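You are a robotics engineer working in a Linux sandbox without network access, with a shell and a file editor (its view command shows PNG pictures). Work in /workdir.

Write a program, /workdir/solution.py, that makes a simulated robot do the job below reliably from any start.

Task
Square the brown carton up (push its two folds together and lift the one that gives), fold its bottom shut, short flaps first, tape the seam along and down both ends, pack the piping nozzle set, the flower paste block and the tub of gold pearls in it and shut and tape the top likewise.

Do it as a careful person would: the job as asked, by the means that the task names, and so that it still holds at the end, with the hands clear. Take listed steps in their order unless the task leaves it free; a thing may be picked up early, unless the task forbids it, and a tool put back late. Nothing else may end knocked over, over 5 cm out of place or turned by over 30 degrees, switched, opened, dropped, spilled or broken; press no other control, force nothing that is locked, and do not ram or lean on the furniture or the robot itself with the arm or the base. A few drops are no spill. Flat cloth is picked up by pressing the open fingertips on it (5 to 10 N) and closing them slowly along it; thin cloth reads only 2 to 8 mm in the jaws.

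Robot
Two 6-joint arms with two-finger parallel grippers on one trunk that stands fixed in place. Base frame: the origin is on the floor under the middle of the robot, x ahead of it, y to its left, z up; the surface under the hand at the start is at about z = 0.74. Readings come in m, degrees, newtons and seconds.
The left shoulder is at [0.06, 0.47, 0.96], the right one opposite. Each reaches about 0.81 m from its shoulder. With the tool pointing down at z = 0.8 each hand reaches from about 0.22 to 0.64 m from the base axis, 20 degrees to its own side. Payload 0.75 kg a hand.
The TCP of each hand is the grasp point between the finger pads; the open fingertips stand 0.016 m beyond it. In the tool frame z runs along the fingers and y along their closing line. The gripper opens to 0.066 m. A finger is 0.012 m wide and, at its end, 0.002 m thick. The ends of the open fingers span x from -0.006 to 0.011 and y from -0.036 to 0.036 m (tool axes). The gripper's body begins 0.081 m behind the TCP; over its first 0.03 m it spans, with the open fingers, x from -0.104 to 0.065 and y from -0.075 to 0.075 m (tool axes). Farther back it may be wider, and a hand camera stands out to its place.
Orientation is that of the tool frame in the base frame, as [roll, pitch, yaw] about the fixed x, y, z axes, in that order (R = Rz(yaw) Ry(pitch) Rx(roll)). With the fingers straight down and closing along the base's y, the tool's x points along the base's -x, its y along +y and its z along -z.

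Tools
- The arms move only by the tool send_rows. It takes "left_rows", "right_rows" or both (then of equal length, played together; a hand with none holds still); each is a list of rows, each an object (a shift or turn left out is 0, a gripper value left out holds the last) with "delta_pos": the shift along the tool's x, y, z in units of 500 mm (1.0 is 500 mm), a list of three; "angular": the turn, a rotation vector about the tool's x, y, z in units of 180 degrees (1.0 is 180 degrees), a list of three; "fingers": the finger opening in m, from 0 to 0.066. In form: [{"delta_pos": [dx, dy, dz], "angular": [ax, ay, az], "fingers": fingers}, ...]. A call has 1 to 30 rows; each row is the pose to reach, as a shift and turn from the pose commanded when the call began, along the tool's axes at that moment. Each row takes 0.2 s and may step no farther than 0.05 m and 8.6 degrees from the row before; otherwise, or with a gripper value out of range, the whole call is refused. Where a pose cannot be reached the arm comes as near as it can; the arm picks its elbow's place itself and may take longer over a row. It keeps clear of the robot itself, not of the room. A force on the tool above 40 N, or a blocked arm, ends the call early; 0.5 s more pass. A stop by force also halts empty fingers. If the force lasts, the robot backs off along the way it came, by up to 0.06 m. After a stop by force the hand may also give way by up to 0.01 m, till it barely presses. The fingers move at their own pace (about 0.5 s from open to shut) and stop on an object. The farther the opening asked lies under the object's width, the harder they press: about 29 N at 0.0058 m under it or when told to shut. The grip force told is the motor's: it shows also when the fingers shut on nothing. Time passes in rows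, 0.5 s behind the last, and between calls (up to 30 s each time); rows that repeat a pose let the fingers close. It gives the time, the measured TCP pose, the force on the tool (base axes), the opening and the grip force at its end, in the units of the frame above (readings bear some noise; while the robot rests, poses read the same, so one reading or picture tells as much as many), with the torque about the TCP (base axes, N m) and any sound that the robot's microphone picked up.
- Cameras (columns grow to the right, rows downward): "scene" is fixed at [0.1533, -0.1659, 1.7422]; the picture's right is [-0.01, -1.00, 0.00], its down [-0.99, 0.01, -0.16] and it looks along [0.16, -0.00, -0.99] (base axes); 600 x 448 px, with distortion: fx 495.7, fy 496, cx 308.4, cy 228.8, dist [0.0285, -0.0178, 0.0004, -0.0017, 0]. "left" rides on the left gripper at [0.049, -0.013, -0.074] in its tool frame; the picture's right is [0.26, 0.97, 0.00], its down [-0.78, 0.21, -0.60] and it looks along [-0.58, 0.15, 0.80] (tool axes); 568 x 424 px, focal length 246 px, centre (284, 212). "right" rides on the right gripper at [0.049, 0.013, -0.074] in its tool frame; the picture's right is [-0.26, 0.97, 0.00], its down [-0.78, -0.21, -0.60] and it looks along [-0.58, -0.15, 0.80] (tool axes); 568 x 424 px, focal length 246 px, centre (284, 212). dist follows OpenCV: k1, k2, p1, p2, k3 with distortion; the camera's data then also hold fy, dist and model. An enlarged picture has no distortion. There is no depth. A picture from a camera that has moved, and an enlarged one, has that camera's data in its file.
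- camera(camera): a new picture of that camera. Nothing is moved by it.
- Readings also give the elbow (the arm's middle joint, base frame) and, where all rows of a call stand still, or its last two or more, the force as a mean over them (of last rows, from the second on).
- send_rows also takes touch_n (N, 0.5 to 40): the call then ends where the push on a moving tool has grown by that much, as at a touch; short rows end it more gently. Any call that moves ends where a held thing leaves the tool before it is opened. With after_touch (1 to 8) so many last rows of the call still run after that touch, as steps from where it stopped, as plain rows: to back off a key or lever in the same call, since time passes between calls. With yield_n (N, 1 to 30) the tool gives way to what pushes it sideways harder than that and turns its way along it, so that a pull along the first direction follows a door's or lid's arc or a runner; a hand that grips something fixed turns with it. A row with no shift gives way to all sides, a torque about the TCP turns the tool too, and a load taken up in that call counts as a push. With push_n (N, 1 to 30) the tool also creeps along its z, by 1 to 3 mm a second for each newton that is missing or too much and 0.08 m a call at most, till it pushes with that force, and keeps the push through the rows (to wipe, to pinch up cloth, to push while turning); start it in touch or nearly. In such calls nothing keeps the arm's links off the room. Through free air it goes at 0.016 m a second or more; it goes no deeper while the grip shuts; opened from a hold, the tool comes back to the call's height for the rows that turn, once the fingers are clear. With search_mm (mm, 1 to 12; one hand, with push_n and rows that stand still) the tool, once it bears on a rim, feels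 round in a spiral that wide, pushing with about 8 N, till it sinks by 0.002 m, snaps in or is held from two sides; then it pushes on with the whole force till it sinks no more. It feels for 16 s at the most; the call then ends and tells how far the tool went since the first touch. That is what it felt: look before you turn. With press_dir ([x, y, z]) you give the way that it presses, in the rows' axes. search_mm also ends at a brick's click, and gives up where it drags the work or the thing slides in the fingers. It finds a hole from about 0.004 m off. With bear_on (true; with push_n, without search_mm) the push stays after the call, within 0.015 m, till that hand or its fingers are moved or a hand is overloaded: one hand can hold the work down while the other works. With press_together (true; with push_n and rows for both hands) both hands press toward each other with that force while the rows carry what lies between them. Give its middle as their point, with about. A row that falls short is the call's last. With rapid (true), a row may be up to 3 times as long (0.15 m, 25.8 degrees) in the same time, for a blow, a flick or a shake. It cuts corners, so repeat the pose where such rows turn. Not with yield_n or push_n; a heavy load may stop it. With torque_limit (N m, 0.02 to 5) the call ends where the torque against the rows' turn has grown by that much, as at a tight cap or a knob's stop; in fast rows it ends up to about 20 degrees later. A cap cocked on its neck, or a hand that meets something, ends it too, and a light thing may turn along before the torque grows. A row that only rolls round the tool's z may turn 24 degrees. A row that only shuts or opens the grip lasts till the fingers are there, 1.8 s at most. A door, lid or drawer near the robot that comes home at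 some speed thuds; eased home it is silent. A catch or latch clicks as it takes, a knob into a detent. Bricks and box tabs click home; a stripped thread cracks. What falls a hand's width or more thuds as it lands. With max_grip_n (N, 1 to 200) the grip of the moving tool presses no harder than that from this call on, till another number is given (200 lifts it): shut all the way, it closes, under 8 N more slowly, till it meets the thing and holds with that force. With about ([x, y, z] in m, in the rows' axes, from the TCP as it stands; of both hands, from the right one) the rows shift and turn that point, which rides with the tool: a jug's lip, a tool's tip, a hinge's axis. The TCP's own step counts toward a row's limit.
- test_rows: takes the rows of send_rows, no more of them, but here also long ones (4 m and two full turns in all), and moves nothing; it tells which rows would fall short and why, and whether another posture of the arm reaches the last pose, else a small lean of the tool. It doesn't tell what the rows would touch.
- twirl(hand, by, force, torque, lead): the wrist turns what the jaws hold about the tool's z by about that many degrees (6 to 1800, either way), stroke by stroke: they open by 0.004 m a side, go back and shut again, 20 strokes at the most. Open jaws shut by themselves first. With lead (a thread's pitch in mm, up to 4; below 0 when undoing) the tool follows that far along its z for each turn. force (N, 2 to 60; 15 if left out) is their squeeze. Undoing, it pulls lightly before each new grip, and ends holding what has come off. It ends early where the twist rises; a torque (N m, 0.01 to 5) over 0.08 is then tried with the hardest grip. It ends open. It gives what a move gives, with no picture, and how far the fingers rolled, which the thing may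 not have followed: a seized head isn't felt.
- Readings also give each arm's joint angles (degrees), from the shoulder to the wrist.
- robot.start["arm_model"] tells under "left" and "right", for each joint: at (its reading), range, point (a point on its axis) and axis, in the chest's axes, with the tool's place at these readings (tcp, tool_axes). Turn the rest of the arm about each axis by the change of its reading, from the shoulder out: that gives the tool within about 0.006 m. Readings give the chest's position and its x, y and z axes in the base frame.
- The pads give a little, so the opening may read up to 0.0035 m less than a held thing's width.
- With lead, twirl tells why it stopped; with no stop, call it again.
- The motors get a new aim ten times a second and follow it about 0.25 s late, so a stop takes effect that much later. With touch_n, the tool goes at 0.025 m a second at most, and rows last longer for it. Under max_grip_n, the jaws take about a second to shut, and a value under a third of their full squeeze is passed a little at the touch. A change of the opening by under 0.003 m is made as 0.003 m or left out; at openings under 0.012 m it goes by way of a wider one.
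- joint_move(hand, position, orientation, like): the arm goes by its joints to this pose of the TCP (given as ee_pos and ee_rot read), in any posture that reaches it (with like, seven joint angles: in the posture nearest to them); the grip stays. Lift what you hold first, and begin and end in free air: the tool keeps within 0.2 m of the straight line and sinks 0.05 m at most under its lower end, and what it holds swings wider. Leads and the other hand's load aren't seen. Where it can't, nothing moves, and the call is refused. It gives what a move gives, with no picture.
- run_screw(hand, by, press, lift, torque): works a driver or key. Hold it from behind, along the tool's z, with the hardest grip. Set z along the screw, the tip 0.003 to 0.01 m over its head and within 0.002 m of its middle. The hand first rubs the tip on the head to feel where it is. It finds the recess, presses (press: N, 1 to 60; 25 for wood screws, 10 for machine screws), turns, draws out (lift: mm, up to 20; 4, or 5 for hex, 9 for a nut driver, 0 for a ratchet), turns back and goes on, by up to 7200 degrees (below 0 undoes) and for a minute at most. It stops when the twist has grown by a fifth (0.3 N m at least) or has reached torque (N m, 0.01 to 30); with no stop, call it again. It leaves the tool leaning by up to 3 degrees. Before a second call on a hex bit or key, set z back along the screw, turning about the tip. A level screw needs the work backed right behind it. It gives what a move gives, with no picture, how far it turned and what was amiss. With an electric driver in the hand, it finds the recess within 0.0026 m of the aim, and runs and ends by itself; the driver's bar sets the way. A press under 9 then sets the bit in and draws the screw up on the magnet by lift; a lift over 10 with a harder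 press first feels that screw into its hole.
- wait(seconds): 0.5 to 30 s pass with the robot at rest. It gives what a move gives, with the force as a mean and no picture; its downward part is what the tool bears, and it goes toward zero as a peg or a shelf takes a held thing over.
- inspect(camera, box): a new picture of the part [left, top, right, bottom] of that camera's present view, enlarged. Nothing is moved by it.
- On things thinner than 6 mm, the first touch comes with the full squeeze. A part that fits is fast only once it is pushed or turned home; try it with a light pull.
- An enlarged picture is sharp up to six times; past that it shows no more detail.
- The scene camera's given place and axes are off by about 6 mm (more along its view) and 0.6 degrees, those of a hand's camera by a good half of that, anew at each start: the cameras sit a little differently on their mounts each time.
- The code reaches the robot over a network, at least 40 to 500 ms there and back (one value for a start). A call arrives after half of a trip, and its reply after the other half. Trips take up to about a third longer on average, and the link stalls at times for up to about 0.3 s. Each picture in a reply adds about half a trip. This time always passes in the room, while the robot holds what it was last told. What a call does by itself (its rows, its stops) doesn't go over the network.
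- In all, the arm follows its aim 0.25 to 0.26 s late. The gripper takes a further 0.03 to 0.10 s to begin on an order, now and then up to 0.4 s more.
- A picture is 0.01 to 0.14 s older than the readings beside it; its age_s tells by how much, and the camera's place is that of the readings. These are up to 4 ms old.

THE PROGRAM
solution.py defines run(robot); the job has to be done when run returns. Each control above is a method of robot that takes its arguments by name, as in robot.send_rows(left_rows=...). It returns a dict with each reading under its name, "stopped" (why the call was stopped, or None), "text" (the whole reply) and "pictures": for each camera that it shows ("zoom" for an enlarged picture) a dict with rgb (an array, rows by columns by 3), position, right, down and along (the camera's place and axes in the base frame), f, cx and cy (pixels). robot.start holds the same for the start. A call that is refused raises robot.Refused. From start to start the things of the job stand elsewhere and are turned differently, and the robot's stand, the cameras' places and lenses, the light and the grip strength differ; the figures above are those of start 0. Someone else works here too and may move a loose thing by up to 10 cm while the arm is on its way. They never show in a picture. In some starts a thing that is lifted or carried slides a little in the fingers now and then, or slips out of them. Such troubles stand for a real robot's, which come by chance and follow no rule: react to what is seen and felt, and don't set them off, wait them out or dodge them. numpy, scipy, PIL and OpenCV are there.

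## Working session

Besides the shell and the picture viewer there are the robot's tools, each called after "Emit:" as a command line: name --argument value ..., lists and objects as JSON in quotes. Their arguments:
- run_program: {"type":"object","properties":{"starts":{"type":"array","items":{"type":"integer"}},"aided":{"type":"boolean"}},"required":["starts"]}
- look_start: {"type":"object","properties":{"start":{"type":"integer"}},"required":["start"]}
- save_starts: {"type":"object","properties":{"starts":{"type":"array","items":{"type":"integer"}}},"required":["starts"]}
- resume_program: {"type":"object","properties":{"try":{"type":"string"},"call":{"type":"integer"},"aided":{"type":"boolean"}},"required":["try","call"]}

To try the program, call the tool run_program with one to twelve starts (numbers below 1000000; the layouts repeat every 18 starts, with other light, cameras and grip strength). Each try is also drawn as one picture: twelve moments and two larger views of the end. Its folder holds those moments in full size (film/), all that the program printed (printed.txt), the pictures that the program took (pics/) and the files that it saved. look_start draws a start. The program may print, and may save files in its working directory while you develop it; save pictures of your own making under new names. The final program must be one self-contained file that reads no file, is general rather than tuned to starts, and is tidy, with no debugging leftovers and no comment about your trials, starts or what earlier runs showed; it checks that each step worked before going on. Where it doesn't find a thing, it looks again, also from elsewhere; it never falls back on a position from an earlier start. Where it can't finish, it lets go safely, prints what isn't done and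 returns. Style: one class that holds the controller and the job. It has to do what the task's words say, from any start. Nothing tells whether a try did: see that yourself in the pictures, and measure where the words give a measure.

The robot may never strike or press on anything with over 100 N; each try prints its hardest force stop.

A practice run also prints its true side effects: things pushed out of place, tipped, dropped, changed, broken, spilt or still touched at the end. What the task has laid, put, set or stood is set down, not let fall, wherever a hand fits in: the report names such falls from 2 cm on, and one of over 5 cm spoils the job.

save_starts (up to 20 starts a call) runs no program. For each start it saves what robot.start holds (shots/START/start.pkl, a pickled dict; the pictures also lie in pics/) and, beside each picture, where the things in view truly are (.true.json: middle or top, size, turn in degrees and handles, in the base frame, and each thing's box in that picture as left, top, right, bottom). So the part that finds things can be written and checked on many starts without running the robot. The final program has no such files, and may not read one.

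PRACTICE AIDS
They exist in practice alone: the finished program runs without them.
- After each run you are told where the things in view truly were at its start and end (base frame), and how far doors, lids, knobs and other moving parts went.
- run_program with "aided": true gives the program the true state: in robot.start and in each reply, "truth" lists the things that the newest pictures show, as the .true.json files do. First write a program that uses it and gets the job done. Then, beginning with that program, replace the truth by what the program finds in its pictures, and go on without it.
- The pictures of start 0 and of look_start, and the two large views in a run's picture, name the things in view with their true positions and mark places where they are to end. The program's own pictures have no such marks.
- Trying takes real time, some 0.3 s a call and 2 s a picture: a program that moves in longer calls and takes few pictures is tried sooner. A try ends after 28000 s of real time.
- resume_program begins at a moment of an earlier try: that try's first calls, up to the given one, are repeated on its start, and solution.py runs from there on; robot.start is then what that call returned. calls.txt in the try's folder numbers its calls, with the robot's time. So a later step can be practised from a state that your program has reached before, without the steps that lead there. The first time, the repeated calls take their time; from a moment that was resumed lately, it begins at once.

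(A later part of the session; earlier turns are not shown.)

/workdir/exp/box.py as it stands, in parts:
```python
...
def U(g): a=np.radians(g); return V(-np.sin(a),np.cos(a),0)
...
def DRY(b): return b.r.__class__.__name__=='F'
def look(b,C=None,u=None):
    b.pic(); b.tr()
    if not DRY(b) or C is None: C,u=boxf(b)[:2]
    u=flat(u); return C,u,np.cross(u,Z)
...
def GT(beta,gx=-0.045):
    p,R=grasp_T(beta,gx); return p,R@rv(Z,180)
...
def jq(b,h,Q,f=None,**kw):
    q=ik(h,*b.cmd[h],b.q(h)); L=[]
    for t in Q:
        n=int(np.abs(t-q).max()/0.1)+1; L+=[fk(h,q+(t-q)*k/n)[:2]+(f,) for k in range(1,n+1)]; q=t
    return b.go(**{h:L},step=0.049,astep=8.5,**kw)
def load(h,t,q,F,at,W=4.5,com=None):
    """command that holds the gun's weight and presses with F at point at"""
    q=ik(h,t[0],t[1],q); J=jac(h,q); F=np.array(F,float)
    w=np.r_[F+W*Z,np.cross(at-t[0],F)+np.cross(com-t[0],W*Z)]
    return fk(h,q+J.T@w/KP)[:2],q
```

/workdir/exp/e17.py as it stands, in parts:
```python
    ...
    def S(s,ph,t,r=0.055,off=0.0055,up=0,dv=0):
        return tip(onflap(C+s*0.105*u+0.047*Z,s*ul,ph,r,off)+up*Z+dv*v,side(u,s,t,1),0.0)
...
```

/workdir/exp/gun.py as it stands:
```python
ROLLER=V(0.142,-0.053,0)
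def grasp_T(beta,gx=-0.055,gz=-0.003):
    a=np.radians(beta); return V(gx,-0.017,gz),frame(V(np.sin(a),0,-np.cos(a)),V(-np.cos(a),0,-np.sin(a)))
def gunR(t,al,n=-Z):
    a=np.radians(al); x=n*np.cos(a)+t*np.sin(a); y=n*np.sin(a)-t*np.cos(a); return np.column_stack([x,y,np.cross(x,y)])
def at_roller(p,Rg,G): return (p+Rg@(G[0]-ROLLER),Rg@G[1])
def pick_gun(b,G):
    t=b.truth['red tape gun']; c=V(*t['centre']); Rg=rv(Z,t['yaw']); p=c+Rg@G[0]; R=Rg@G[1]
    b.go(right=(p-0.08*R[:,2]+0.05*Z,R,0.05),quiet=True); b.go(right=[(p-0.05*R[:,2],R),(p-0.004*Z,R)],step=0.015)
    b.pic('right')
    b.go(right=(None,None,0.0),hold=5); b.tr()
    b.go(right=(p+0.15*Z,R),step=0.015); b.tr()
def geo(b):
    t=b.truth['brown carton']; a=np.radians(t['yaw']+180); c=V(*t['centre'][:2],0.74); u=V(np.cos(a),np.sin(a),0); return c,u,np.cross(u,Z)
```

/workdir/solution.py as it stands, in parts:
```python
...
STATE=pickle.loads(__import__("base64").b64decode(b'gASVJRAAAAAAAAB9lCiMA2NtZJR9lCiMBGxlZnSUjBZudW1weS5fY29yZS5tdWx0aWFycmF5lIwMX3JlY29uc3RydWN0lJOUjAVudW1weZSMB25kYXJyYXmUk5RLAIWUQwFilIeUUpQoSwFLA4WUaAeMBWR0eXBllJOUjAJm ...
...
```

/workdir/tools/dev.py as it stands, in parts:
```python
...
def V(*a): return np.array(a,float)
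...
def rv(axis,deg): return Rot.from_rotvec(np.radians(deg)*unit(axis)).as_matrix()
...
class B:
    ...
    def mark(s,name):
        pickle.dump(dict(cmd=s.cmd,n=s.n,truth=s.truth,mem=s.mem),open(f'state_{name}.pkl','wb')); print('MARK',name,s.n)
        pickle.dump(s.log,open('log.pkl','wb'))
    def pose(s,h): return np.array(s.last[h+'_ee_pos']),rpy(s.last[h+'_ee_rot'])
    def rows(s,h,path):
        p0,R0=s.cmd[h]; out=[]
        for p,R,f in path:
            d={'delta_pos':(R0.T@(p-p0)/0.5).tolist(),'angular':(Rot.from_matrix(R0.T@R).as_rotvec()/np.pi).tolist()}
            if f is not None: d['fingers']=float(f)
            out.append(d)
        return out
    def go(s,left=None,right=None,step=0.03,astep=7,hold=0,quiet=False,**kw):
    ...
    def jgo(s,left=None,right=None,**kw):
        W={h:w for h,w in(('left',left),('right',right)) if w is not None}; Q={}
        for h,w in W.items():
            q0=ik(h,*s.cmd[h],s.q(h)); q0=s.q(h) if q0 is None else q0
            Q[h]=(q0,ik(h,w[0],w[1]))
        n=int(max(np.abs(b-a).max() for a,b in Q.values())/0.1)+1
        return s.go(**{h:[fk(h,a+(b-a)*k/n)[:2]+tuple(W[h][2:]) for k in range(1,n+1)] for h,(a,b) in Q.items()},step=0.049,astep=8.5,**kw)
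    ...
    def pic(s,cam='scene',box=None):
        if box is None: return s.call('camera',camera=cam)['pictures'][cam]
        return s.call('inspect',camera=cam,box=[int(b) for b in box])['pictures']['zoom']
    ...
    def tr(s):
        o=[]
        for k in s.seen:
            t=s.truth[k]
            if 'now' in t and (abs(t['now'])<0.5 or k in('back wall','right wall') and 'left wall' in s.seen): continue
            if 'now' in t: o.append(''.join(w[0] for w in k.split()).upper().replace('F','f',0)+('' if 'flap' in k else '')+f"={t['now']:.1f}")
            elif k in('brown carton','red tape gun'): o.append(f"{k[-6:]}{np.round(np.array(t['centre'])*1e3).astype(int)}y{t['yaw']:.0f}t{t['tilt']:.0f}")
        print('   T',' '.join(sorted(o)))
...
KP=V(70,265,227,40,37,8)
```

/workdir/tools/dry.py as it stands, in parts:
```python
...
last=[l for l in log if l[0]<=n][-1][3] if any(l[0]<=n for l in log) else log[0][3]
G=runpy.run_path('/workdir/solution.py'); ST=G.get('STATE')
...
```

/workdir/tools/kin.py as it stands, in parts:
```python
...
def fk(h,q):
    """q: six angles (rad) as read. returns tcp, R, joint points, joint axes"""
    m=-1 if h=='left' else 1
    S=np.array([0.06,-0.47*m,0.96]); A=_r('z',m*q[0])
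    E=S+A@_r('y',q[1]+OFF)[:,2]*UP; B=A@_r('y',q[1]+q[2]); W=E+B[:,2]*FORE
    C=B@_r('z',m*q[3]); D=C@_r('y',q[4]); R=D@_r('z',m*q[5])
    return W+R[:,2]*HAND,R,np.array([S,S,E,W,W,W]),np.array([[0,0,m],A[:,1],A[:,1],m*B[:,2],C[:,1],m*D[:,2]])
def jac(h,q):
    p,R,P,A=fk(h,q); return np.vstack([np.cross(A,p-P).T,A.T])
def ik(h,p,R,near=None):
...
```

```bash
cd /workdir && cat tools/kin.py && cat tools/dry.py && cat tools/mk.py && for e in 15 18 20 23 24 25 26; do echo "== e$e"; sed -n '/^def run/,$p' exp/e$e.py; done
```

```text
import numpy as np
from scipy.spatial.transform import Rotation as Rot
def _r(ax,a):
    c,s=np.cos(a),np.sin(a)
    return np.array([[c,-s,0],[s,c,0],[0,0,1]]) if ax=='z' else np.array([[c,0,s],[0,1,0],[-s,0,c]])
UP,OFF,FORE,HAND=0.30594,np.radians(11.31),0.3,0.1997
QLO=np.radians([-175,-104,2,-175,-105,-175]); QHI=np.radians([175,70,178,175,126,175])
def fk(h,q):
    """q: six angles (rad) as read. returns tcp, R, joint points, joint axes"""
    m=-1 if h=='left' else 1
    S=np.array([0.06,-0.47*m,0.96]); A=_r('z',m*q[0])
    E=S+A@_r('y',q[1]+OFF)[:,2]*UP; B=A@_r('y',q[1]+q[2]); W=E+B[:,2]*FORE
    C=B@_r('z',m*q[3]); D=C@_r('y',q[4]); R=D@_r('z',m*q[5])
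    return W+R[:,2]*HAND,R,np.array([S,S,E,W,W,W]),np.array([[0,0,m],A[:,1],A[:,1],m*B[:,2],C[:,1],m*D[:,2]])
def jac(h,q):
    p,R,P,A=fk(h,q); return np.vstack([np.cross(A,p-P).T,A.T])
def ik(h,p,R,near=None):
    m=-1 if h=='left' else 1
    w=np.asarray(p)-R[:,2]*HAND-np.array([0.06,-0.47*m,0.96]); r=np.hypot(w[0],w[1]); d=np.linalg.norm(w)
    if d>UP+FORE-1e-4: return None
    q0=m*np.arctan2(w[1],w[0]); a=np.arctan2(r,w[2])
    u=a-np.arccos((UP**2+d*d-FORE**2)/(2*UP*d)); f=a+np.arccos((FORE**2+d*d-UP**2)/(2*FORE*d))
    M=(_r('z',m*q0)@_r('y',f)).T@R; sols=[]
    for s in(1,-1):
        q4=s*np.arccos(np.clip(M[2,2],-1,1)); q3=np.arctan2(s*M[1,2],s*M[0,2]); q5=np.arctan2(s*M[2,1],-s*M[2,0])
        sols.append(np.array([q0,u-OFF,f-u+OFF,m*q3,q4,m*q5]))
    if near is None: return sols[0]
    for s in sols: s[[3,5]]+=2*np.pi*np.round((near-s)[[3,5]]/(2*np.pi))
    return min(sols,key=lambda s:np.abs(s-near).sum())
"""dry run of solution.py: kinematics only, truth frozen. usage: dry.py runs/X callno"""
import sys,pickle,runpy,numpy as np,os
sys.path.insert(0,'/workdir/tools')
from kin import *
from scipy.spatial.transform import Rotation as Rot
log=pickle.load(open(sys.argv[1]+'/log.pkl','rb')); n=int(sys.argv[2])
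last=[l for l in log if l[0]<=n][-1][3] if any(l[0]<=n for l in log) else log[0][3]
G=runpy.run_path('/workdir/solution.py'); ST=G.get('STATE')
os.makedirs('/tmp/dry',exist_ok=True); os.chdir('/tmp/dry')
class F:
    class Refused(Exception): pass
    def __init__(s):
        s.d=dict(last); s.d['truth']=list(ST['truth'].values()) if ST else last.get('truth',[])
        s.c={h:(ST["cmd"][h] if ST and ST["n"]==n else (np.array(last[h+'_ee_pos']),Rot.from_euler('xyz',last[h+'_ee_rot'],degrees=True).as_matrix())) for h in('left','right')}
        s.q={h:np.radians(np.delete(last[h+'_joint angles'],2)) for h in s.c}; s.k=n; s.start=s.out(); s.t=0
    def out(s):
        for h in s.c:
            s.d[h+'_ee_pos']=list(s.c[h][0]); s.d[h+'_ee_rot']=list(Rot.from_matrix(s.c[h][1]).as_euler('xyz',degrees=True)); s.d[h+'_joint angles']=list(np.insert(np.degrees(s.q[h]),2,0))
        c=dict(rgb=np.zeros((448,600,3),np.uint8),position=np.array([.15,-.16,1.74]),right=np.array([0,-1.,0]),down=np.array([-.99,0,-.16]),along=np.array([.16,0,-.99]),f=495,cx=300,cy=224)
        return dict(s.d,stopped=None,text='',pictures={k:c for k in('scene','left','right','zoom')})
    def send_rows(s,**kw):
        s.k+=1
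        for h in s.c:
            p0,R0=s.c[h]; bad=set()
            for r in kw.get(h+'_rows') or []:
                p=p0+R0@np.array(r.get('delta_pos',[0,0,0]))*.5; R=R0@Rot.from_rotvec(np.array(r.get('angular',[0,0,0]))*np.pi).as_matrix(); s.c[h]=(p,R)
                q=ik(h,p,R,s.q[h])
                if q is None: bad.add('reach'); continue
                if np.any(q<QLO) or np.any(q>QHI): bad.add('limit%s'%np.where((q<QLO)|(q>QHI))[0])
                if np.abs(q-s.q[h]).max()>0.5: bad.add('jump')
                s.q[h]=q
            if bad: print('>>>',s.k,h,bad,np.round(s.c[h][0],3),file=sys.stderr)
        s.t+=0.5+0.2*max(len(kw.get(h+'_rows') or []) for h in s.c)
        return s.out()
    def __getattr__(s,k):
        def f(**kw): s.k+=1; return s.out()
        return f
r=F(); o=sys.stdout
if len(sys.argv)<4: sys.stdout=open('/dev/null','w')
G['run'](r); print('dry ok, calls to',r.k,'sim s',round(r.t),file=o)
import sys,base64
# mk.py exp.py [state.pkl]
src=open('/workdir/tools/kin.py').read()+open('/workdir/tools/dev.py').read()
st='None'
if len(sys.argv)>2: st='pickle.loads(__import__("base64").b64decode(%r))'%base64.b64encode(open(sys.argv[2],'rb').read())
src+='\nSTATE='+st+'\n'+open(sys.argv[1]).read()
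open('/workdir/solution.py','w').write(src)
== e15
def run(robot):
    b=B(robot,STATE); b.n=49; b.pic(); u=U(35); v=np.cross(u,Z); C=V(0.35,-0.1,0.866); P=C+0.085*v-0.02*u
    b.go(right=[(P+0.135*Z,pinchR(u,-4,20,-1))],step=0.015); b.tr()
    b.go(right=[(P+0.104*Z,pinchR(u,-4,20,-1))],step=0.008); b.tr()
    b.go(right=(None,None,0.04),hold=2,quiet=True)
    b.go(right=(P+0.17*Z-0.03*u-0.02*v,pinchR(u,5,20,-1)),step=0.015,quiet=True); b.pic(); b.tr(); b.mark('a')
    C,u,a,w,th=boxf(b); u=flat(u); v=np.cross(u,Z); C=C+0.105*(-u)+0.105*u
    b.jgo(right=pinch_short(C+0.07*Z,u,-1,0,f=0.05),quiet=True)
    b.go(right=pinch_short(C,u,-1,0),step=0.015); b.tr()
    b.go(right=(None,None,0),hold=3,quiet=True); b.tr()
    for ph in(15,30,45,55):
        b.go(right=pinch_short(C,u,-1,ph),step=0.01,astep=4,quiet=ph!=55); b.tr()
    b.pic()
    b.go(right=pinch_short(C,u,-1,20),step=0.01,astep=4,quiet=True); b.tr()
    b.go(right=(None,None,0.05),hold=3,quiet=True); b.tr()
    b.go(right=pinch_short(C,u,-1,15,r=0.14),step=0.015,quiet=True); b.tr(); b.pic(); b.mark('b')
== e18
def run(robot):
    b=B(robot,STATE); b.pic(); C,u,a,w,th=boxf(b); u=flat(u); v=np.cross(u,Z)
    L=lambda **k:pinch_long(C,u,1,-6,du=0.03,psi=-25,sx=1,**k)
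    b.jgo(left=pinch_long(C,u,1,-6,du=0.09,psi=-40,sx=1,r=0.13,f=0.05),right=poke(C,u,-1,0,off=0.05,up=0.05,dv=0.04),quiet=True)
    b.go(left=L(),step=0.015,quiet=True)
    b.go(left=(None,None,0),hold=3); b.tr()
    b.pic(); C,u,a,w,th=boxf(b); u=flat(u); v=np.cross(u,Z)
    S=lambda ph,**k:poke(C,u,-1,ph,**k)
    b.go(right=[S(15,off=0.03,dv=0.05),S(20,dv=0.05)],step=0.015,quiet=True); b.tr()
    for p,dv in((35,0.05),(55,0.05),(75,0.045),(95,0.03)):
        b.go(right=S(p,dv=dv),step=0.008,quiet=p!=95); b.tr()
        if abs(boxf(b)[4]-90)>25: b.pic(); return
    b.go(right=S(40,dv=0.015,up=0.02,r=0.04),step=0.015,quiet=True); b.tr(); b.mark('a')
    K=dict(r=0.035,dv=0.015,fw=10)
    b.go(right=[S(60,out=25,**K),S(90,out=20,**K),S(115,out=15,**K)],step=0.01,quiet=True); b.tr()
    b.go(right=S(135,out=10,**K),step=0.008); b.tr()
    b.go(right=S(135,out=10,up=-0.012,**K),step=0.008); b.tr()
    b.pic()
    b.go(right=S(90,out=15,up=0.09,**K),step=0.015,quiet=True); b.tr(); b.mark('b')
== e20
def run(robot):
    b=B(robot,STATE); b.pic(); C,u,a,w,th=boxf(b); u=flat(u); v=np.cross(u,Z)
    p,R=b.cmd['left']; T=rv(Z,-43); C2=V(0.34,-0.01,C[2]); p2=C2+T@(p-C)
    b.go(left=[(p+0.025*Z,R),(p2+0.025*Z,T@R),(p2,T@R)],right=(b.cmd['right'][0]+V(0,-0.08,0.03),None),step=0.012,quiet=True)
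    b.go(left=(None,None,0.05),hold=2,quiet=True)
    b.pic(); b.tr(); C,u,a,w,th=boxf(b) if b.r.__class__.__name__!='F' else (C2,T@u,0,0,0); u=flat(u); v=np.cross(u,Z)
    b.go(left=pinch_long(C,u,1,-6,du=0.09,psi=-40,sx=1,r=0.13),step=0.015,quiet=True)
    Rr=lambda ph,**k:pinch_long(C,u,1,ph,**{**dict(du=-0.03,psi=12,sx=-1),**k})
    b.jgo(left=poke(C,u,1,0,off=0.05,up=0.05,dv=0.015),right=(Rr(-5,r=0.115,du=-0.06)[0],Rr(12,psi=30)[1],0.05),quiet=True)
    b.go(right=Rr(-5),step=0.015,quiet=True)
    b.go(right=(None,None,0),hold=3); b.tr()
    b.pic(); C,u,a,w,th=boxf(b) if b.r.__class__.__name__!='F' else (C,u,0,0,0); u=flat(u); v=np.cross(u,Z)
    S=lambda ph,**k:poke(C,u,1,ph,**k)
    b.go(left=[S(0,off=0.03,dv=0.025),S(0,dv=0.025)],step=0.015,quiet=True); b.tr()
    K=dict(dv=0.015,fw=10)
    b.go(left=[S(20,dv=0.025),S(45,dv=0.02,r=0.055)],step=0.008); b.tr()
    if abs(boxf(b)[4]-90)>25: b.pic(); return
    b.go(left=[S(70,out=25,r=0.045,**K),S(90,out=20,r=0.04,**K),S(115,out=10,r=0.035,**K),S(135,out=0,r=0.035,**K),S(155,out=-8,r=0.035,**K)],step=0.008); b.tr()
    b.call('wait',seconds=15)
    b.go(left=[S(110,out=5,r=0.035,**K),S(70,out=20,up=0.09,r=0.035,**K)],step=0.015,quiet=True); b.tr(); b.mark('a')
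    F=lambda ph,**k:poke_long(C,u,-1,ph,du=0.03,sw=30,**k)
    b.go(left=[F(0,off=0.04,up=0.06),F(0,off=0.03),F(0)],step=0.02,quiet=True)
    for p in(30,60,100):
        b.go(left=[F(p-15,out=25),F(p,out=20)],step=0.008,quiet=p!=100); b.tr()
    b.pic(); b.call('wait',seconds=15)
    b.go(left=F(40,up=0.06),step=0.015,quiet=True); b.tr()
    b.go(left=(V(0.3,0.15,1.05),None),quiet=True)
    for p in(25,45,58):
        b.go(right=Rr(p),step=0.01,astep=4,quiet=p!=58); b.tr()
    b.call('wait',seconds=20); b.tr()
    b.go(right=Rr(45),step=0.01,astep=4,quiet=True)
    b.go(right=(None,None,0.03),hold=2,quiet=True); b.tr()
    b.go(right=[Rr(40,r=0.11),Rr(20,r=0.14,du=-0.15,psi=30)],step=0.015,quiet=True); b.pic(); b.tr(); b.mark('b')
== e23
def run(robot):
    b=B(robot,STATE); C,u,v=look(b,V(0.345,-0.03,0.866),U(51)); C[2]=0.866
    b.go(left=(b.cmd['left'][0]-0.005*Z,None),quiet=True)
    def groove(pt,ph,t=17):
        R=frame(-Z+v*np.tan(np.radians(t))+u*np.tan(np.radians(12)),u); y=R[:,1]*np.sign(R[:,1]@v)
        return tip(pt-0.034*y,R,0.066)
    H=C-0.075*v+0.051*Z-0.02*u
    b.jgo(right=groove(onflap(H,-v,0,0.10,0.03),0),quiet=True)
    b.go(right=[groove(onflap(H,-v,0,0.06,0.02),0),groove(onflap(H,-v,0,0.06,0.006),0)],step=0.015,quiet=True)
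    if not press(b,'right','left',H,-v,groove): b.pic(); return
    b.go(left=(None,None,0.066),hold=2,quiet=True); C,u,v=look(b,C,u); b.mark('a')
    def G(pt,ph): return tip(pt-0.033*v,frame(-Z-u*np.tan(np.radians(30)),u),0.066)
    H=C+0.075*v+0.051*Z+0.05*u
    b.go(left=G(onflap(H,v,0,0.05,0.008),0),step=0.01,quiet=True); b.tr()
    if not press(b,'left','right',H,v,G,r=0.047): b.pic(); return
    b.pic(); p,R=b.cmd['right']
    b.go(right=[(p+0.05*Z-0.01*v,R),(p+0.12*Z-0.12*u-0.05*v,R)],step=0.02,quiet=True); look(b,C,u); b.rep('left'); b.pic('left'); b.mark('b')
== e24
def run(robot):
    b=B(robot,STATE); C,u,v=look(b,V(0.356,-0.034,0.866),U(58)); G=grasp_T(35)
    b.jgo(right=(V(0.4,-0.45,0.98),grasp_T(35)[1],0.05),quiet=True); b.pic()
    pick_gun(b,G)
    P=lambda a,z,th:at_roller(C+a*u+z*Z,gunR(u,th),G)
    b.go(right=(b.cmd['right'][0]+0.12*Z,None),step=0.02,quiet=True)
    b.jgo(right=P(-0.19,0.03,3)); b.pic(); gunrep(b,C,u); b.mark('a')
    b.go(right=P(-0.135,0.0,3),step=0.01); gunrep(b,C,u)
    b.go(right=P(-0.105,0.0,3),step=0.004); gunrep(b,C,u); b.tr()
    b.go(right=P(-0.095,0.0,3),step=0.004); gunrep(b,C,u); b.tr()
    b.go(right=P(-0.095,0.05,3),step=0.005); gunrep(b,C,u); b.tr(); b.pic('right'); b.mark('b')
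    b.go(right=[P(-0.095,0.062,3),P(-0.085,0.06,3),P(-0.05,0.052,3)],step=0.005); gunrep(b,C,u); b.tr(); b.pic('right'); b.pic('left'); b.zoom(C-0.1*u,0.15); b.mark('c')
== e25
def run(robot):
    b=B(robot,STATE); C,u,v=look(b,V(0.356,-0.034,0.866),U(58)); G=grasp_T(35)
    P=lambda a,z,th:at_roller(C+a*u+z*Z+0.005*v,gunR(u,th),G)
    def mv(*L,step=0.005):
        b.go(right=[P(*l) for l in L],step=step); gunrep(b,C,u)
    mv((-0.098,0.075,5)); mv((-0.098,0.092,5)); mv((-0.08,0.085,5)); b.pic('left'); b.tr()
    mv((-0.06,0.065,5)); mv((-0.03,0.06,8)); b.tr(); b.pic('left'); b.zoom(C-0.1*u+0.05*Z,0.15); b.mark('a')
    mv((-0.03,0.06,25)); mv((-0.03,0.06,40));  b.pic('left'); mv((-0.03,0.06,50)); mv((-0.03,0.06,58)); b.pic('left'); b.mark('b')
    mv((-0.03,0.11,50)); b.pic('left'); b.tr(); b.zoom(C-0.1*u+0.05*Z,0.15); b.mark('c')
== e26
def run(robot):
    b=B(robot,STATE); C,u,v=look(b,V(0.356,-0.034,0.866),U(58)); G=GT(0)
    t=b.truth['red tape gun']; c=V(*t['centre']); Rg=rv(Z,t['yaw']); p=c+Rg@G[0]; R=Rg@G[1]
    b.jgo(right=(p+0.12*Z,R,0.05),quiet=True); b.go(right=(p-0.003*Z,R),step=0.015)
    b.go(right=(None,None,0.0),hold=4,quiet=True)
    b.go(right=(p+0.28*Z,R),step=0.02); b.pic(); b.tr()
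    def P(a,z,th,Fu=0,Fz=0):
        at=C+a*u+z*Z; Rg=gunR(u,th); o,b.mem['q']=load('right',at_roller(at,Rg,G),b.mem['q'],Fu*u+Fz*Z,at,com=at+Rg@V(-0.11,0.05,0)); return o
    b.mem['q']=other(ik('right',*at_roller(C-0.19*u+0.06*Z,gunR(u,20),G)))
    jq(b,'right',[b.mem['q']]); b.pic(); gunrep(b,C,u); b.mark('a')
    def mv(*L,step=0.005):
        b.go(right=[P(*l) for l in L],step=step); gunrep(b,C,u)
    mv((-0.15,-0.005,20),(-0.125,-0.005,20),step=0.012)
    mv((-0.12,-0.005,20,4)); mv((-0.12,0.01,20,4)); mv((-0.12,0.01,20,6)); mv((-0.12,0.025,20,6)); mv((-0.12,0.025,20,8)); mv((-0.12,0.05,20,8)); b.tr(); b.mark('b')
    mv((-0.117,0.063,20,5,-2),(-0.108,0.067,20,3,-6),(-0.09,0.066,15,2,-9)); mv((-0.05,0.066,5,2,-9)); b.tr(); b.pic('left'); b.pic(); b.mark('c')
```

```bash
cd /workdir && ls runs | tail -8; cat runs/032*/printed.txt | tail -60; cat shots/0/pics/*scene*.true.json | head -c 5000
```

```text
026_start15
027_start15
028_start15
029_start15
030_start15
031_start15
032_start15
033_start15
   T BBF=89.7 FBF=90.2 LBF=89.9 LW=87.5 RBF=89.9 carton[314 -97 866]y-32t90 pe gun[ 504 -134 1037]y171t89
167 R p[ 490 -107 1124] e[  0  -2 -11] a[-0.7  1.2 -0.2] F[-8 -5 -6] o21.8 q[ 32  11  79  35  46 142]
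   gun c [-167.   -1.  210.] h [-160.   -1.  305.] th 6 roller [-99.  -1.  75.] seen
168 R p[ 490 -106 1140] e[  0  -1 -11] a[-0.7  1.2 -0.2] F[-7 -3 -8] o21.8 q[ 32  12  75  33  48 144]
   gun c [-167.   -1.  227.] h [-160.   -1.  322.] th 6 roller [-99.  -1.  92.] seen
169 R p[ 481  -96 1121] e[  7   0 -23] a[-1.5  2.3 -0.2] F[ 9  5 -2] o21.8 q[ 34  12  78  32  46 145]
   gun c [-153.    4.  208.] h [-147.    5.  303.] th 7 roller [-83.   4.  73.] seen
   T BBF=89.7 FBF=90.2 LBF=89.9 LW=87.6 RBF=89.9 carton[314 -97 866]y-32t90 pe gun[ 489 -111 1074]y158t89
  !! 171 ['heard: rip']
171 R p[ 464  -86 1112] e[  7  -1 -12] a[-0.5  1.6 -0.9] F[8 4 2] o21.8 q[ 36   9  84  33  40 146]
   gun c [-134.    3.  198.] h [-129.    3.  293.] th 7 roller [-65.   3.  63.] seen
  !! 172 ['heard: rip']
172 R p[ 446  -77 1107] e[ 6 -2 -9] a[ 0.4  2.  -1.1] F[8 5 3] o21.8 q[ 38   8  87  36  39 147]
   gun c [-110.    2.  193.] h [-112.    2.  288.] th 11 roller [-31.   2.  64.] seen
   T BBF=90.2 FBF=90.3 LBF=90.0 LW=87.6 RBF=90.0 carton[314 -97 866]y-32t90 pe gun[ 452  -89 1059]y148t90
MARK a 175
176 R p[ 485 -105 1080] e[ -1  -2 -10] a[-0.9  0.9 -0.1] F[-6 -3 -4] o21.8 q[ 28  15  84  55  50 138]
   gun c [-144.   -1.  168.] h [-170.   -1.  260.] th 26 roller [-34.  -1.  64.] seen
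177 R p[ 517 -124 1044] e[ -1  -2 -10] a[-0.8  0.7  0. ] F[-8 -2 -4] o21.8 q[ 21  24  80  67  59 135]
   gun c [-169.    0.  138.] h [-218.   -1.  219.] th 41 roller [-35.   0.  67.] seen
179 R p[ 537 -138 1019] e[ 2 -5 -6] a[-0.4  0.5 -0.6] F[-6 -3 -2] o21.8 q[ 18  30  78  74  64 136]
   gun c [-185.    0.  117.] h [-248.   -3.  189.] th 51 roller [-41.   0.  69.] seen
180 R p[ 551 -148  998] e[ 6 -8 -2] a[ 0.2  1.1 -1.5] F[-6 -3  1] o21.8 q[ 15  36  76  79  68 137]
   gun c [-198.   -1.  102.] h [-270.   -3.  163.] th 60 roller [-48.  -1.  77.] seen
MARK b 181
182 R p[ 539 -135 1045] e[  4  -2 -30] a[-1.1  1.8  0.4] F[ 4  1 -7] o21.8 q[ 18  30  72  70  67 142]
   gun c [-186.    1.  143.] h [-250.    2.  215.] th 52 roller [-42.   1.  97.] seen
   T BBF=90.3 FBF=90.3 LBF=90.0 LW=87.6 RBF=90.0 carton[314 -97 866]y-32t90 pe gun[ 516 -130 1009]y150t90
MARK c 184
{"time_s": 0.0, "things": [{"name": "brown carton", "centre": [0.32, -0.15, 0.742], "size": [0.21, 0.101, 0.004], "yaw": -90.0, "tilt": 0, "foot_top_z": [0.74, 0.743]}, {"name": "piping nozzle set", "centre": [0.276, 0.102, 0.76], "size": [0.09, 0.052, 0.04], "yaw": 77.0, "tilt": 0, "foot_top_z": [0.74, 0.78], "box": [145, 227, 201, 265]}, {"name": "brown carton inside", "top": [0.275, -0.15, 0.818], "size": [0.198, 0.138], "yaw": -90.0}, {"name": "flower paste block", "centre": [0.35, 0.075, 0.757], "size": [0.085, 0.05, 0.034], "yaw": -90.0, "tilt": 0, "foot_top_z": [0.74, 0.774], "box": [166, 196, 211, 223]}, {"name": "tub of gold pearls", "centre": [0.445, 0.055, 0.772], "size": [0.048, 0.048, 0.064], "yaw": -90.0, "tilt": 0, "foot_top_z": [0.74, 0.804], "box": [182, 145, 206, 163]}, {"name": "brown carton left wall", "centre": [0.32, -0.12, 0.748], "moves": "turns", "axis": [-1.0, 0.0, 0.0], "pivot": [0.32, -0.195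, 0.749], "now": 2.0, "shut_open": [90.0, 0.0], "box": [249, 199, 324, 248]}, {"name": "brown carton left top flap", "centre": [0.405, -0.12, 0.748], "handles": [[0.435, -0.12, 0.748]], "moves": "turns", "axis": [0.0, 1.0, -0.03], "pivot": [0.367, -0.12, 0.748], "now": 0.0, "shut_open": [90.0, 0.0], "box": [251, 163, 322, 201]}, {"name": "brown carton left bottom flap", "centre": [0.235, -0.12, 0.748], "handles": [[0.205, -0.144, 0.749]], "moves": "turns", "axis": [0.0, -1.0, 0.03], "pivot": [0.273, -0.12, 0.748], "now": 0.0, "shut_open": [90.0, 0.0], "box": [250, 246, 324, 285]}, {"name": "brown carton back top flap", "centre": [0.409, -0.3, 0.751], "handles": [[0.439, -0.3, 0.751]], "moves": "turns", "axis": [0.0, 1.0, 0.0], "pivot": [0.371, -0.3, 0.751], "now": 0.0, "shut_open": [90.0, 0.0], "box": [324, 161, 405, 198]}, {"name": "brown carton front top flap", "centre": [0.409, -0.15, 0.742], "handles": [[0.439, -0.15, 0.742]], "moves": "turns", "axis": [0.0, -1.0, 0.0], "pivot": [0.371, -0.15, 0.742], "now": 0.0, "shut_open": [90.0, 0.0], "box": [251, 163, 325, 199]}, {"name": "brown carton back wall", "centre": [0.32, -0.3, 0.751], "moves": "turns", "axis": [-1.0, 0.0, 0.0], "pivot": [0.32, -0.405, 0.749], "now": 178.0, "shut_open": [90.0, 0.0], "box": [322, 197, 431, 248]}, {"name": "brown carton front bottom flap", "centre": [0.231, -0.15, 0.742], "handles": [[0.201, -0.116, 0.742]], "moves": "turns", "axis": [0.0, 1.0, 0.0], "pivot": [0.269, -0.15, 0.742], "now": 0.0, "shut_open": [90.0, 0.0], "box": [251, 248, 326, 288]}, {"name": "brown carton back bottom flap", "centre": [0.231, -0.3, 0.751], "handles": [[0.201, -0.334, 0.751]], "moves": "turns", "axis": [0.0, -1.0, 0.0], "pivot": [0.269, -0.3, 0.751], "now": 0.0, "shut_open": [90.0, 0.0], "box": [326, 246, 431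, 286]}, {"name": "carton leaflet", "centre": [0.64, -0.225, 0.873], "size": [0.42, 0.193, 0.265], "yaw": -90.0, "tilt": 0, "foot_top_z": [0.74, 1.005], "box": [216, -1, 464, 119]}, {"name": "red tape gun", "centre": [0.345, -0.545, 0.769], "size": [0.307, 0.125, 0.058], "yaw": 10.0, "tilt": 0, "foot_top_z": [0.74, 0.798], "handles": [[0.256, -0.578, 0.769]], "box": [462, 123, 528, 244]}]}
```

View /workdir/start0/pics/000_scene.png

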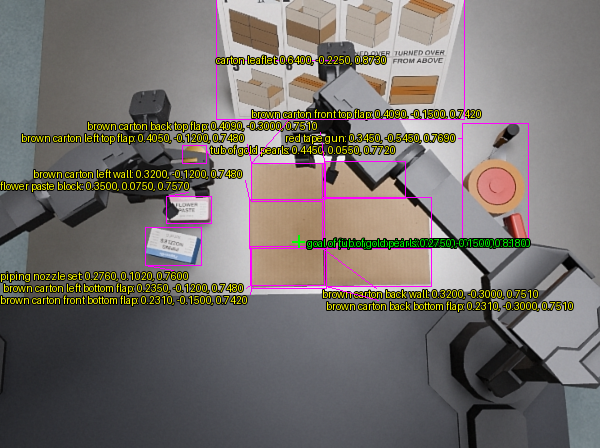

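```bash
cd /workdir && ls runs/033*/ runs/033*/pics runs/032*/pics; python3 - <<'E'
import json,glob
for s in range(18):
    T={t['name']:t for t in json.load(open(glob.glob(f'shots/{s}/pics/*scene*.true.json')[0]))['things']}
    def f(k):
        t=T.get(k)
        return '---' if t is None else '(%4d,%4d)%4d'%(t['centre'][0]*1e3,t['centre'][1]*1e3,t['yaw'])
    print(s,'C',f('brown carton'),'N',f('piping nozzle set'),'P',f('flower paste block'),'T',f('tub of gold pearls'),'G',f('red tape gun'),'L',f('carton leaflet'))
E
```

```text
runs/032_start15/pics:
217_right.json
217_right.png
218_scene.json
218_scene.png
222_left.json
222_left.png
225_left.json
225_left.png
226_scene.json
226_scene.png
227_zoom.json
227_zoom.png
230_left.json
230_left.png
233_left.json
233_left.png
235_left.json
235_left.png
236_zoom.json
236_zoom.png

runs/033_start15/:
calls.txt
film
film.png
log.pkl
pics
printed.txt
solution.py
state_a.pkl
state_b.pkl
state_c.pkl

runs/033_start15/pics:
197_left.json
197_left.png
198_scene.json
198_scene.png
203_scene.json
203_scene.png
205_scene.json
205_scene.png
216_left.json
216_left.png
217_scene.json
217_scene.png
0 C ( 320,-150) -90 N ( 276, 102)  77 P ( 350,  75) -90 T ( 445,  55) -90 G ( 345,-545)  10 L ( 640,-225) -90
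1 C ( 361, -90) -87 N ( 277,  89) -81 P ( 379, 150) -91 T ( 520, 115)-116 G ( 387,-444)   2 L ( 698,-216) -87
2 C ( 411,-183)-121 N ( 297,  88) -96 P ( 410, 108)  78 T ( 509,  83) -73 G ( 406,-515)   4 L ( 704,-187) -99
3 C ( 396,-130) -75 N ( 320,  71) -23 P ( 437,  96) -63 T ( 553, 106) -63 G ( 427,-450)  13 L ---
4 C ( 361, -96) -90 N ( 286, 167) 114 P ( 398, 140)-172 T ( 491, 114) -91 G ( 415,-482)  -2 L ( 682,-145) -96
5 C ( 320, -50) -90 N ( 230, 166)-111 P ( 336, 212) -60 T ( 445, 155) -90 G --- L ( 640,-125) -90
6 C --- N ( 331,  64) 118 P ( 442, 145) -42 T ( 561, 100)-102 G ( 456,-496)  16 L ( 758,-135) -79
7 C --- N ( 406,  11) 168 P ( 519,  45) -83 T ( 600,  86) -97 G ( 502,-554)  14 L ( 795,-191) -79
8 C ( 318, -72)-119 N ( 239, 158)-105 P ( 346, 152)  69 T ( 466, 174)-113 G ( 335,-440)   1 L ( 579,-124) -92
9 C ( 395,-206)-121 N ( 283,  86) -71 P ( 405,  45) -61 T ( 494,  50) -99 G ( 393,-547)  13 L ( 701,-301) -89
10 C ( 352, -18)-100 N ( 284, 248)  39 P ( 398, 242)-127 T ( 494, 216) -70 G ( 389,-362)  20 L ( 708, -68) -92
11 C ( 320,-100) -90 N ( 239,  66)-116 P ( 366,  84)  67 T ( 445, 105) -90 G ( 345,-495)  10 L ( 640,-175) -90
12 C ( 346, -27)-103 N ( 243, 197) -85 P ( 334, 194) -75 T ( 435, 198)-106 G ( 349,-373)  22 L ( 630,-135) -91
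13 C --- N ( 354,  29) -83 P ( 439,   5) -93 T ( 525,   2) -73 G ( 429,-577)  14 L ( 726,-250) -85
14 C ( 357,-128) -79 N ( 286, 131) -15 P ( 407, 136) 154 T ( 513, 115) -90 G ( 374,-508)  23 L ( 704,-239)-101
15 C ( 429,   9) -82 N ( 338, 259) -52 P ( 457, 253)  19 T ( 557, 218) -65 G ( 421,-368)  25 L ( 738, -47) -94
16 C --- N ( 307, 209)  14 P ( 420, 137)  74 T ( 502, 130) -94 G --- L ---
17 C ( 320,-100) -90 N ( 230,  92)-169 P ( 350, 125) -90 T ( 445, 105) -90 G ( 345,-495)  10 L ( 640,-175) -90
```

```bash
cd /workdir && cat >> exp/box.py <<'E'
FRIC=np.radians([0.18,0.8,0.5,0.6,0.2,0.2]); SAG=np.radians([0,0.45,0.07,0,0,0])
from scipy.optimize import least_squares
def inhand(b,G):
    """true gun pose in the read tool frame, as a grasp G"""
    if DRY(b) or 'red tape gun' not in b.seen: print('   gun unseen'); return G
    t=b.truth['red tape gun']; c=V(*t['centre']); h=V(*t['handles'][0]); p,R=b.pose('right'); R0=R@G[1].T
    def res(w):
        Rg=Rot.from_rotvec(w).as_matrix()@R0; x=Rg[:,0]; a=np.radians(t['yaw'])
        return np.r_[(c+Rg@V(-0.094,-0.017,0)-h)/0.0005,(np.degrees(np.arccos(Rg[2,2]))-t['tilt'])/0.4,(x[0]*np.sin(a)-x[1]*np.cos(a))/0.008,w/0.08]
    w=least_squares(res,np.zeros(3)).x; Rg=Rot.from_rotvec(w).as_matrix()@R0
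    N=(Rg.T@(p-c),Rg.T@R); print('   inhand tcp',np.round(N[0]*1e3),'dw',np.round(np.degrees(Rg.T@w),1),'droller',np.round((R@N[1].T@(ROLLER-N[0])-R@G[1].T@(ROLLER-G[0]))*1e3)); return N
def track(b,paths,step=0.02,astep=6,W={},**kw):
    """paths[h]=[(p,R,F,at,f)] wanted poses; adds stiffness and friction feed-forward"""
    out={}
    m=max(len(w) for w in paths.values()); S=b.mem.setdefault('trk',{}); rows={h:[] for h in paths}
    for h in paths:
        if h not in S or np.linalg.norm(S[h]['cmd']-b.cmd[h][0])>1e-6:
            p,R=b.pose(h); q=b.q(h); qc=ik(h,*b.cmd[h],q); S[h]=dict(p=p,R=R,F=0*Z,q=q,s=np.clip((qc-q+SAG)/FRIC,-1,1))
    for i in range(m):
        T={h:w[min(i,len(w)-1)] for h,w in paths.items()}
        n=int(max(max(np.linalg.norm(t[0]-S[h]['p'])/step,np.degrees(Rot.from_matrix(S[h]['R'].T@t[1]).magnitude())/astep,np.linalg.norm(t[2]-S[h]['F'])/2.5) for h,t in T.items()))+1
        for h,t in T.items():
            s=S[h]; p0,R0,F0=s['p'],s['R'],s['F']; d=Rot.from_matrix(R0.T@t[1]).as_rotvec()
            for k in range(1,n+1):
                p=p0+(t[0]-p0)*k/n; R=R0@Rot.from_rotvec(d*k/n).as_matrix(); F=F0+(t[2]-F0)*k/n
                q=ik(h,p,R,s['q']); s['s']=np.clip(s['s']+(q-s['q'])/0.004,-1,1); s['q']=q
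                w=np.r_[F,np.cross(R@t[3],F)]
                if h in W: w=w+np.r_[W[h][0]*Z,np.cross(R@W[h][1],W[h][0]*Z)]
                rows[h].append(fk(h,q+jac(h,q).T@w/KP-SAG+FRIC*s['s'])[:2]+(t[4],))
            s.update(p=t[0],R=t[1],F=t[2])
    ok=b.go(**rows,step=0.049,astep=8.5,quiet=True,**kw)
    for h in paths: S[h]['cmd']=b.cmd[h][0] if ok else 9*Z
    return ok
E
cat exp/gun.py exp/box.py > exp/e27.py; cat >> exp/e27.py <<'E'
def run(robot):
    b=B(robot,STATE); C,u,v=look(b,V(0.356,-0.034,0.866),U(58)); G=GT(35); M=np.array([u,v,Z])
    t=b.truth['red tape gun']; c=V(*t['centre']); Rg=rv(Z,t['yaw']); p=c+Rg@G[0]; R=Rg@G[1]
    b.jgo(right=(p+0.08*Z-0.04*R[:,2],R,0.05),quiet=True); b.go(right=[(p-0.04*R[:,2],R),(p+0.001*Z,R)],step=0.015)
    b.go(right=(None,None,0.0),hold=4,quiet=True)
    b.go(right=[(p+0.1*Z,R),(V(0.36,-0.5,1.08),R)],step=0.02); b.pic(); G=inhand(b,G)
    q=ik('right',*at_roller(C-0.22*u+0.06*Z,gunR(u,20),G)); print(np.degrees(q))
    jq(b,'right',[q]); b.pic(); G=inhand(b,G); b.mem['G']=G; b.mark('a')
    def P(a,z,th,Fu=0,Fz=0):
        return at_roller(C+a*u+z*Z,gunR(u,th),G)+(Fu*u+Fz*Z,G[1].T@(ROLLER-G[0]),None)
    def mv(*L,step=0.006):
        track(b,{'right':[P(*l) for l in L]},step=step,W={'right':(5.5,G[1].T@(V(0.03,0,0)-G[0]))})
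        p,R=b.pose('right'); Rg=R@G[1].T; print(b.n,L[-1],'roller',np.round(M@(p+Rg@(ROLLER-G[0])-C)*1e3),'th %.0f'%np.degrees(np.arctan2(Rg[:,0]@u,-Rg[2,0])),'o%.1f'%(b.last['right_opening']*1e3),'L',np.round(M@(b.pose('left')[0]-C)*1e3))
    mv((-0.15,-0.005,20),step=0.015); b.pic(); G=inhand(b,G); b.mem['G']=G
    mv((-0.13,-0.005,20)); mv((-0.12,-0.005,20,4)); mv((-0.12,0.005,20,4)); mv((-0.12,0.005,20,6),(-0.12,0.015,20,6)); mv((-0.12,0.015,20,8),(-0.12,0.025,20,8)); mv((-0.12,0.05,20,8)); b.pic(); b.tr(); inhand(b,G)
    mv((-0.117,0.061,20,6,-3),(-0.108,0.066,20,3,-8),(-0.09,0.066,15,2,-9)); mv((-0.04,0.066,10,2,-9)); b.pic('left'); b.pic(); b.tr(); inhand(b,G); b.mark('b')
E
python3 tools/mk.py exp/e27.py runs/030_start15/state_b.pkl && python3 tools/dry.py runs/030_start15 148 v
```

```text
   T BBF=89.6 BTF=1.5 FBF=90.3 FTF=2.1 LBF=90.0 LW=87.4 RBF=90.0 carton[313 -98 866]y-32t90 pe gun[ 444 -529  769]y38t0
  !! 150 ['']
  !! 151 ['']
151 R p[ 419 -570  767] e[0 0 0] a[-0.  0. -0.] F[ 0  1 -4] o65.7 q[-32  27 128  71  35  46]
  !! 152 ['']
  !! 153 ['']
153 R p[ 360 -500 1080] e[0 0 0] a[-0.  0. -0.] F[ 0  1 -4] o65.7 q[-26 -24 117  33  73 111]
   gun unseen
[ 12.1579  36.6261  47.2358  51.225   68.2957 -43.0061]
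  !! 155 ['']
155 R p[ 627 -200 1089] e[0 0 0] a[0. 0. 0.] F[ 0  1 -4] o65.7 q[ 12  37  47  51  68 -43]
   gun unseen
MARK a 156
  !! 157 ['']
157 (-0.15, -0.005, 20) roller [-147.   10.   19.] th 20 o65.7 L [58. -3. 56.]
   gun unseen
  !! 159 ['']
159 (-0.13, -0.005, 20) roller [-127.   10.   19.] th 20 o65.7 L [58. -3. 56.]
  !! 160 ['']
160 (-0.12, -0.005, 20, 4) roller [-81.  11.  27.] th 25 o65.7 L [58. -3. 56.]
  !! 161 ['']
161 (-0.12, 0.005, 20, 4) roller [-85.  10.  39.] th 24 o65.7 L [58. -3. 56.]
  !! 162 ['']
162 (-0.12, 0.015, 20, 6) roller [-67.  10.  54.] th 26 o65.7 L [58. -3. 56.]
  !! 163 ['']
163 (-0.12, 0.025, 20, 8) roller [-50.   9.  68.] th 29 o65.7 L [58. -3. 56.]
  !! 164 ['']
164 (-0.12, 0.05, 20, 8) roller [-49.   9.  94.] th 29 o65.7 L [58. -3. 56.]
   T BBF=89.6 BTF=1.5 FBF=90.3 FTF=2.1 LBF=90.0 LW=87.4 RBF=90.0 carton[313 -98 866]y-32t90 pe gun[ 444 -529  769]y38t0
   gun unseen
  !! 166 ['']
166 (-0.09, 0.066, 15, 2, -9) roller [-88.  -8.  62.] th 12 o65.7 L [58. -3. 56.]
  !! 167 ['']
167 (-0.04, 0.066, 10, 2, -9) roller [-35.  -8.  63.] th 8 o65.7 L [58. -3. 56.]
   T BBF=89.6 BTF=1.5 FBF=90.3 FTF=2.1 LBF=90.0 LW=87.4 RBF=90.0 carton[313 -98 866]y-32t90 pe gun[ 444 -529  769]y38t0
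   gun unseen
MARK b 169
dry ok, calls to 169 sim s 32
```

Emit:
resume_program --try "runs/030_start15" --call 148 --aided true

```text
start 15: the program ran to its end; ended at 304 s after 21 calls; force stops 3, the hardest at 40 N; side effects: kit carton back bottom is still touched; kit carton front bottom is still touched; kit gun is still touched; picture: runs/034_start15/film.png
truly, at the start (base frame, m): brown carton middle [0.429, 0.009, 0.742], turned -82.0 degrees; piping nozzle set middle [0.338, 0.259, 0.76], turned -52.0 degrees; brown carton inside top [0.385, 0.002, 0.818], turned -82.0 degrees; flower paste block middle [0.457, 0.253, 0.757], turned 19.0 degrees; tub of gold pearls middle [0.557, 0.218, 0.772], turned -65.0 degrees; brown carton back bottom flap middle [0.363, -0.153, 0.751], turned to 0.0 degrees (shut 90.0, open 0.0); brown carton back wall middle [0.451, -0.14, 0.751], turned to 178.0 degrees (shut 90.0, open 0.0); brown carton front bottom flap middle [0.341, -0.004, 0.742], turned to 0.0 degrees (shut 90.0, open 0.0); brown carton left bottom flap middle [0.34, 0.026, 0.748], turned to 0.0 degrees (shut 90.0, open 0.0); brown carton left wall middle [0.424, 0.038, 0.748], turned to 2.0 degrees (shut 90.0, open 0.0); brown carton back top flap middle [0.539, -0.127, 0.751], turned to 0.0 degrees (shut 90.0, open 0.0); brown carton front top flap middle [0.517, 0.022, 0.742], turned to 0.0 degrees (shut 90.0, open 0.0); brown carton left top flap middle [0.508, 0.051, 0.748], turned to 0.0 degrees (shut 90.0, open 0.0); red tape gun middle [0.421, -0.368, 0.769], turned 25.0 degrees; carton leaflet middle [0.738, -0.047, 0.873], turned -94.0 degrees
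truly, at the end (base frame, m): brown carton middle [0.298, -0.084, 0.866], turned -26.0 degrees; piping nozzle set middle [0.338, 0.259, 0.76], turned -52.0 degrees; brown carton inside top [0.331, -0.015, 0.911], turned -26.0 degrees; flower paste block middle [0.458, 0.254, 0.757], turned 19.0 degrees; tub of gold pearls middle [0.557, 0.218, 0.772], turned -65.0 degrees; brown carton front bottom flap middle [0.313, -0.053, 0.933], turned to 65.8 degrees (shut 90.0, open 0.0); brown carton left bottom flap middle [0.272, 0.012, 0.914], turned to 89.1 degrees (shut 90.0, open 0.0); red tape gun middle [0.475, -0.112, 1.05], turned 34.0 degrees; brown carton back bottom flap middle [0.355, 0.017, 0.922], turned to 83.0 degrees (shut 90.0, open 0.0); brown carton left wall middle [0.239, 0.031, 0.866], turned to 87.4 degrees (shut 90.0, open 0.0); brown carton right bottom flap middle [0.397, -0.045, 0.914], turned to 89.5 degrees (shut 90.0, open 0.0); brown carton back wall middle [0.371, 0.051, 0.866], turned to 92.6 degrees (shut 90.0, open 0.0); brown carton right wall middle [0.43, -0.064, 0.866], turned to 87.4 degrees (shut 90.0, open 0.0); brown carton left top flap middle [0.239, 0.031, 0.782], turned to 0.0 degrees (shut 90.0, open 0.0); carton leaflet middle [0.738, -0.047, 0.873], turned -94.0 degrees
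truly, parts that move: brown carton back bottom flap turns from 90 (shut) to 0 (open) degrees: 0 at the start, 0 to 89.7 on the way, 83 at the end; brown carton back wall turns from 90 (shut) to 0 (open) degrees: 178 at the start, 89 to 178 on the way, 92.6 at the end; brown carton front bottom flap turns from 90 (shut) to 0 (open) degrees: 0 at the start, 0 to 90.3 on the way, 65.8 at the end; brown carton left bottom flap turns from 90 (shut) to 0 (open) degrees: 0 at the start, 0 to 90 on the way, 89.1 at the end; brown carton left wall turns from 90 (shut) to 0 (open) degrees: 2 at the start, 2 to 91 on the way, 87.4 at the end; brown carton back top flap turns from 90 (shut) to 0 (open) degrees: 0 at the start, 0 to 0 on the way, 0 at the end; brown carton front top flap turns from 90 (shut) to 0 (open) degrees: 0 at the start, 0 to 2.5 on the way, 1.1 at the end; brown carton left top flap turns from 90 (shut) to 0 (open) degrees: 0 at the start, 0 to 0 on the way, 0 at the end
   T BBF=89.6 FBF=90.3 FTF=2.1 LBF=90.0 LW=87.4 RBF=90.0 carton[313 -98 866]y-32t90 pe gun[ 444 -529  769]y38t0
151 R p[ 415 -564  764] e[-4  6 -3] a[ 1.1  0.6 -0.2] F[-3  1  4] o49.8 q[-32  27 128  72  35  45]
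153 R p[ 358 -502 1066] e[ -3  -2 -14] a[ 1.1  1.8 -0.1] F[ 2 -1 -7] o21.6 q[-26 -23 118  33  73 109]
   inhand tcp [-40. -19.  -4.] dw [0.9 6.7 2.3] droller [-10.   5. -20.]
[ 12.7612  46.375   27.376   46.5757  81.481  -32.9991]
155 R p[ 628 -197 1072] e[  2  -2 -13] a[-0.4  1.6 -0.4] F[-13  -3  -8] o21.6 q[ 12  47  29  46  81 -33]
   inhand tcp [-35. -18.  -7.] dw [-3.1 -0.3 -2.6] droller [-8. -1.  9.]
MARK a 156
  STOP stopped in row 3 (right hand): the force on the tool passed its limit at 40 N (the readings are from after the stop); the commanded pose is now the measured one
157 (-0.15, -0.005, 20) roller [-201.   -9.    5.] th 27 o21.6 L [ 62. -15.  73.]
   inhand tcp [-33. -18.  -6.] dw [-0.8  0.1 -0.3] droller [1. 0. 2.]
  STOP stopped in row 4 (right hand): the force on the tool passed its limit at 40 N (the readings are from after the stop); the commanded pose is now the measured one
159 (-0.13, -0.005, 20) roller [-187.   -8.  -27.] th 29 o21.6 L [ 62. -16.  75.]
  STOP stopped in row 4 (right hand): the force on the tool passed its limit at 40 N (the readings are from after the stop); the commanded pose is now the measured one
160 (-0.12, -0.005, 20, 4) roller [-165.   -7.  -50.] th 32 o21.6 L [ 62. -16.  75.]
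161 (-0.12, 0.005, 20, 4) roller [-116.    0.   14.] th 22 o21.8 L [ 62. -17.  76.]
  !! 162 ['heard: rip']
162 (-0.12, 0.015, 20, 6) roller [-107.    0.   28.] th 22 o22.3 L [ 62. -17.  77.]
163 (-0.12, 0.025, 20, 8) roller [-94.   4.  40.] th 24 o22.9 L [ 64. -20.  78.]
  !! 164 ['heard: rip']
164 (-0.12, 0.05, 20, 8) roller [-80.   5.  70.] th 26 o22.7 L [ 64. -20.  78.]
   T BBF=83.3 FBF=69.5 FTF=1.9 LBF=89.4 LW=90.9 RBF=89.2 carton[311 -92 866]y-27t90 pe gun[ 523 -128 1042]y147t90
   inhand tcp [-33. -17.  -4.] dw [1.  0.9 5.3] droller [13. -2. -9.]
166 (-0.09, 0.066, 15, 2, -9) roller [-104.  -11.   52.] th 12 o21.6 L [ 64. -20.  79.]
167 (-0.04, 0.066, 10, 2, -9) roller [-74. -14.  51.] th 4 o22.9 L [ 65. -22.  79.]
   T BBF=83.0 FBF=66.0 FTF=1.1 LBF=89.1 LW=87.4 RBF=89.5 carton[298 -84 866]y-26t90 pe gun[ 475 -112 1050]y33t92
   inhand tcp [-39. -19.  -5.] dw [1.4 3.9 5.5] droller [ 22.   3. -10.]
MARK b 169
```

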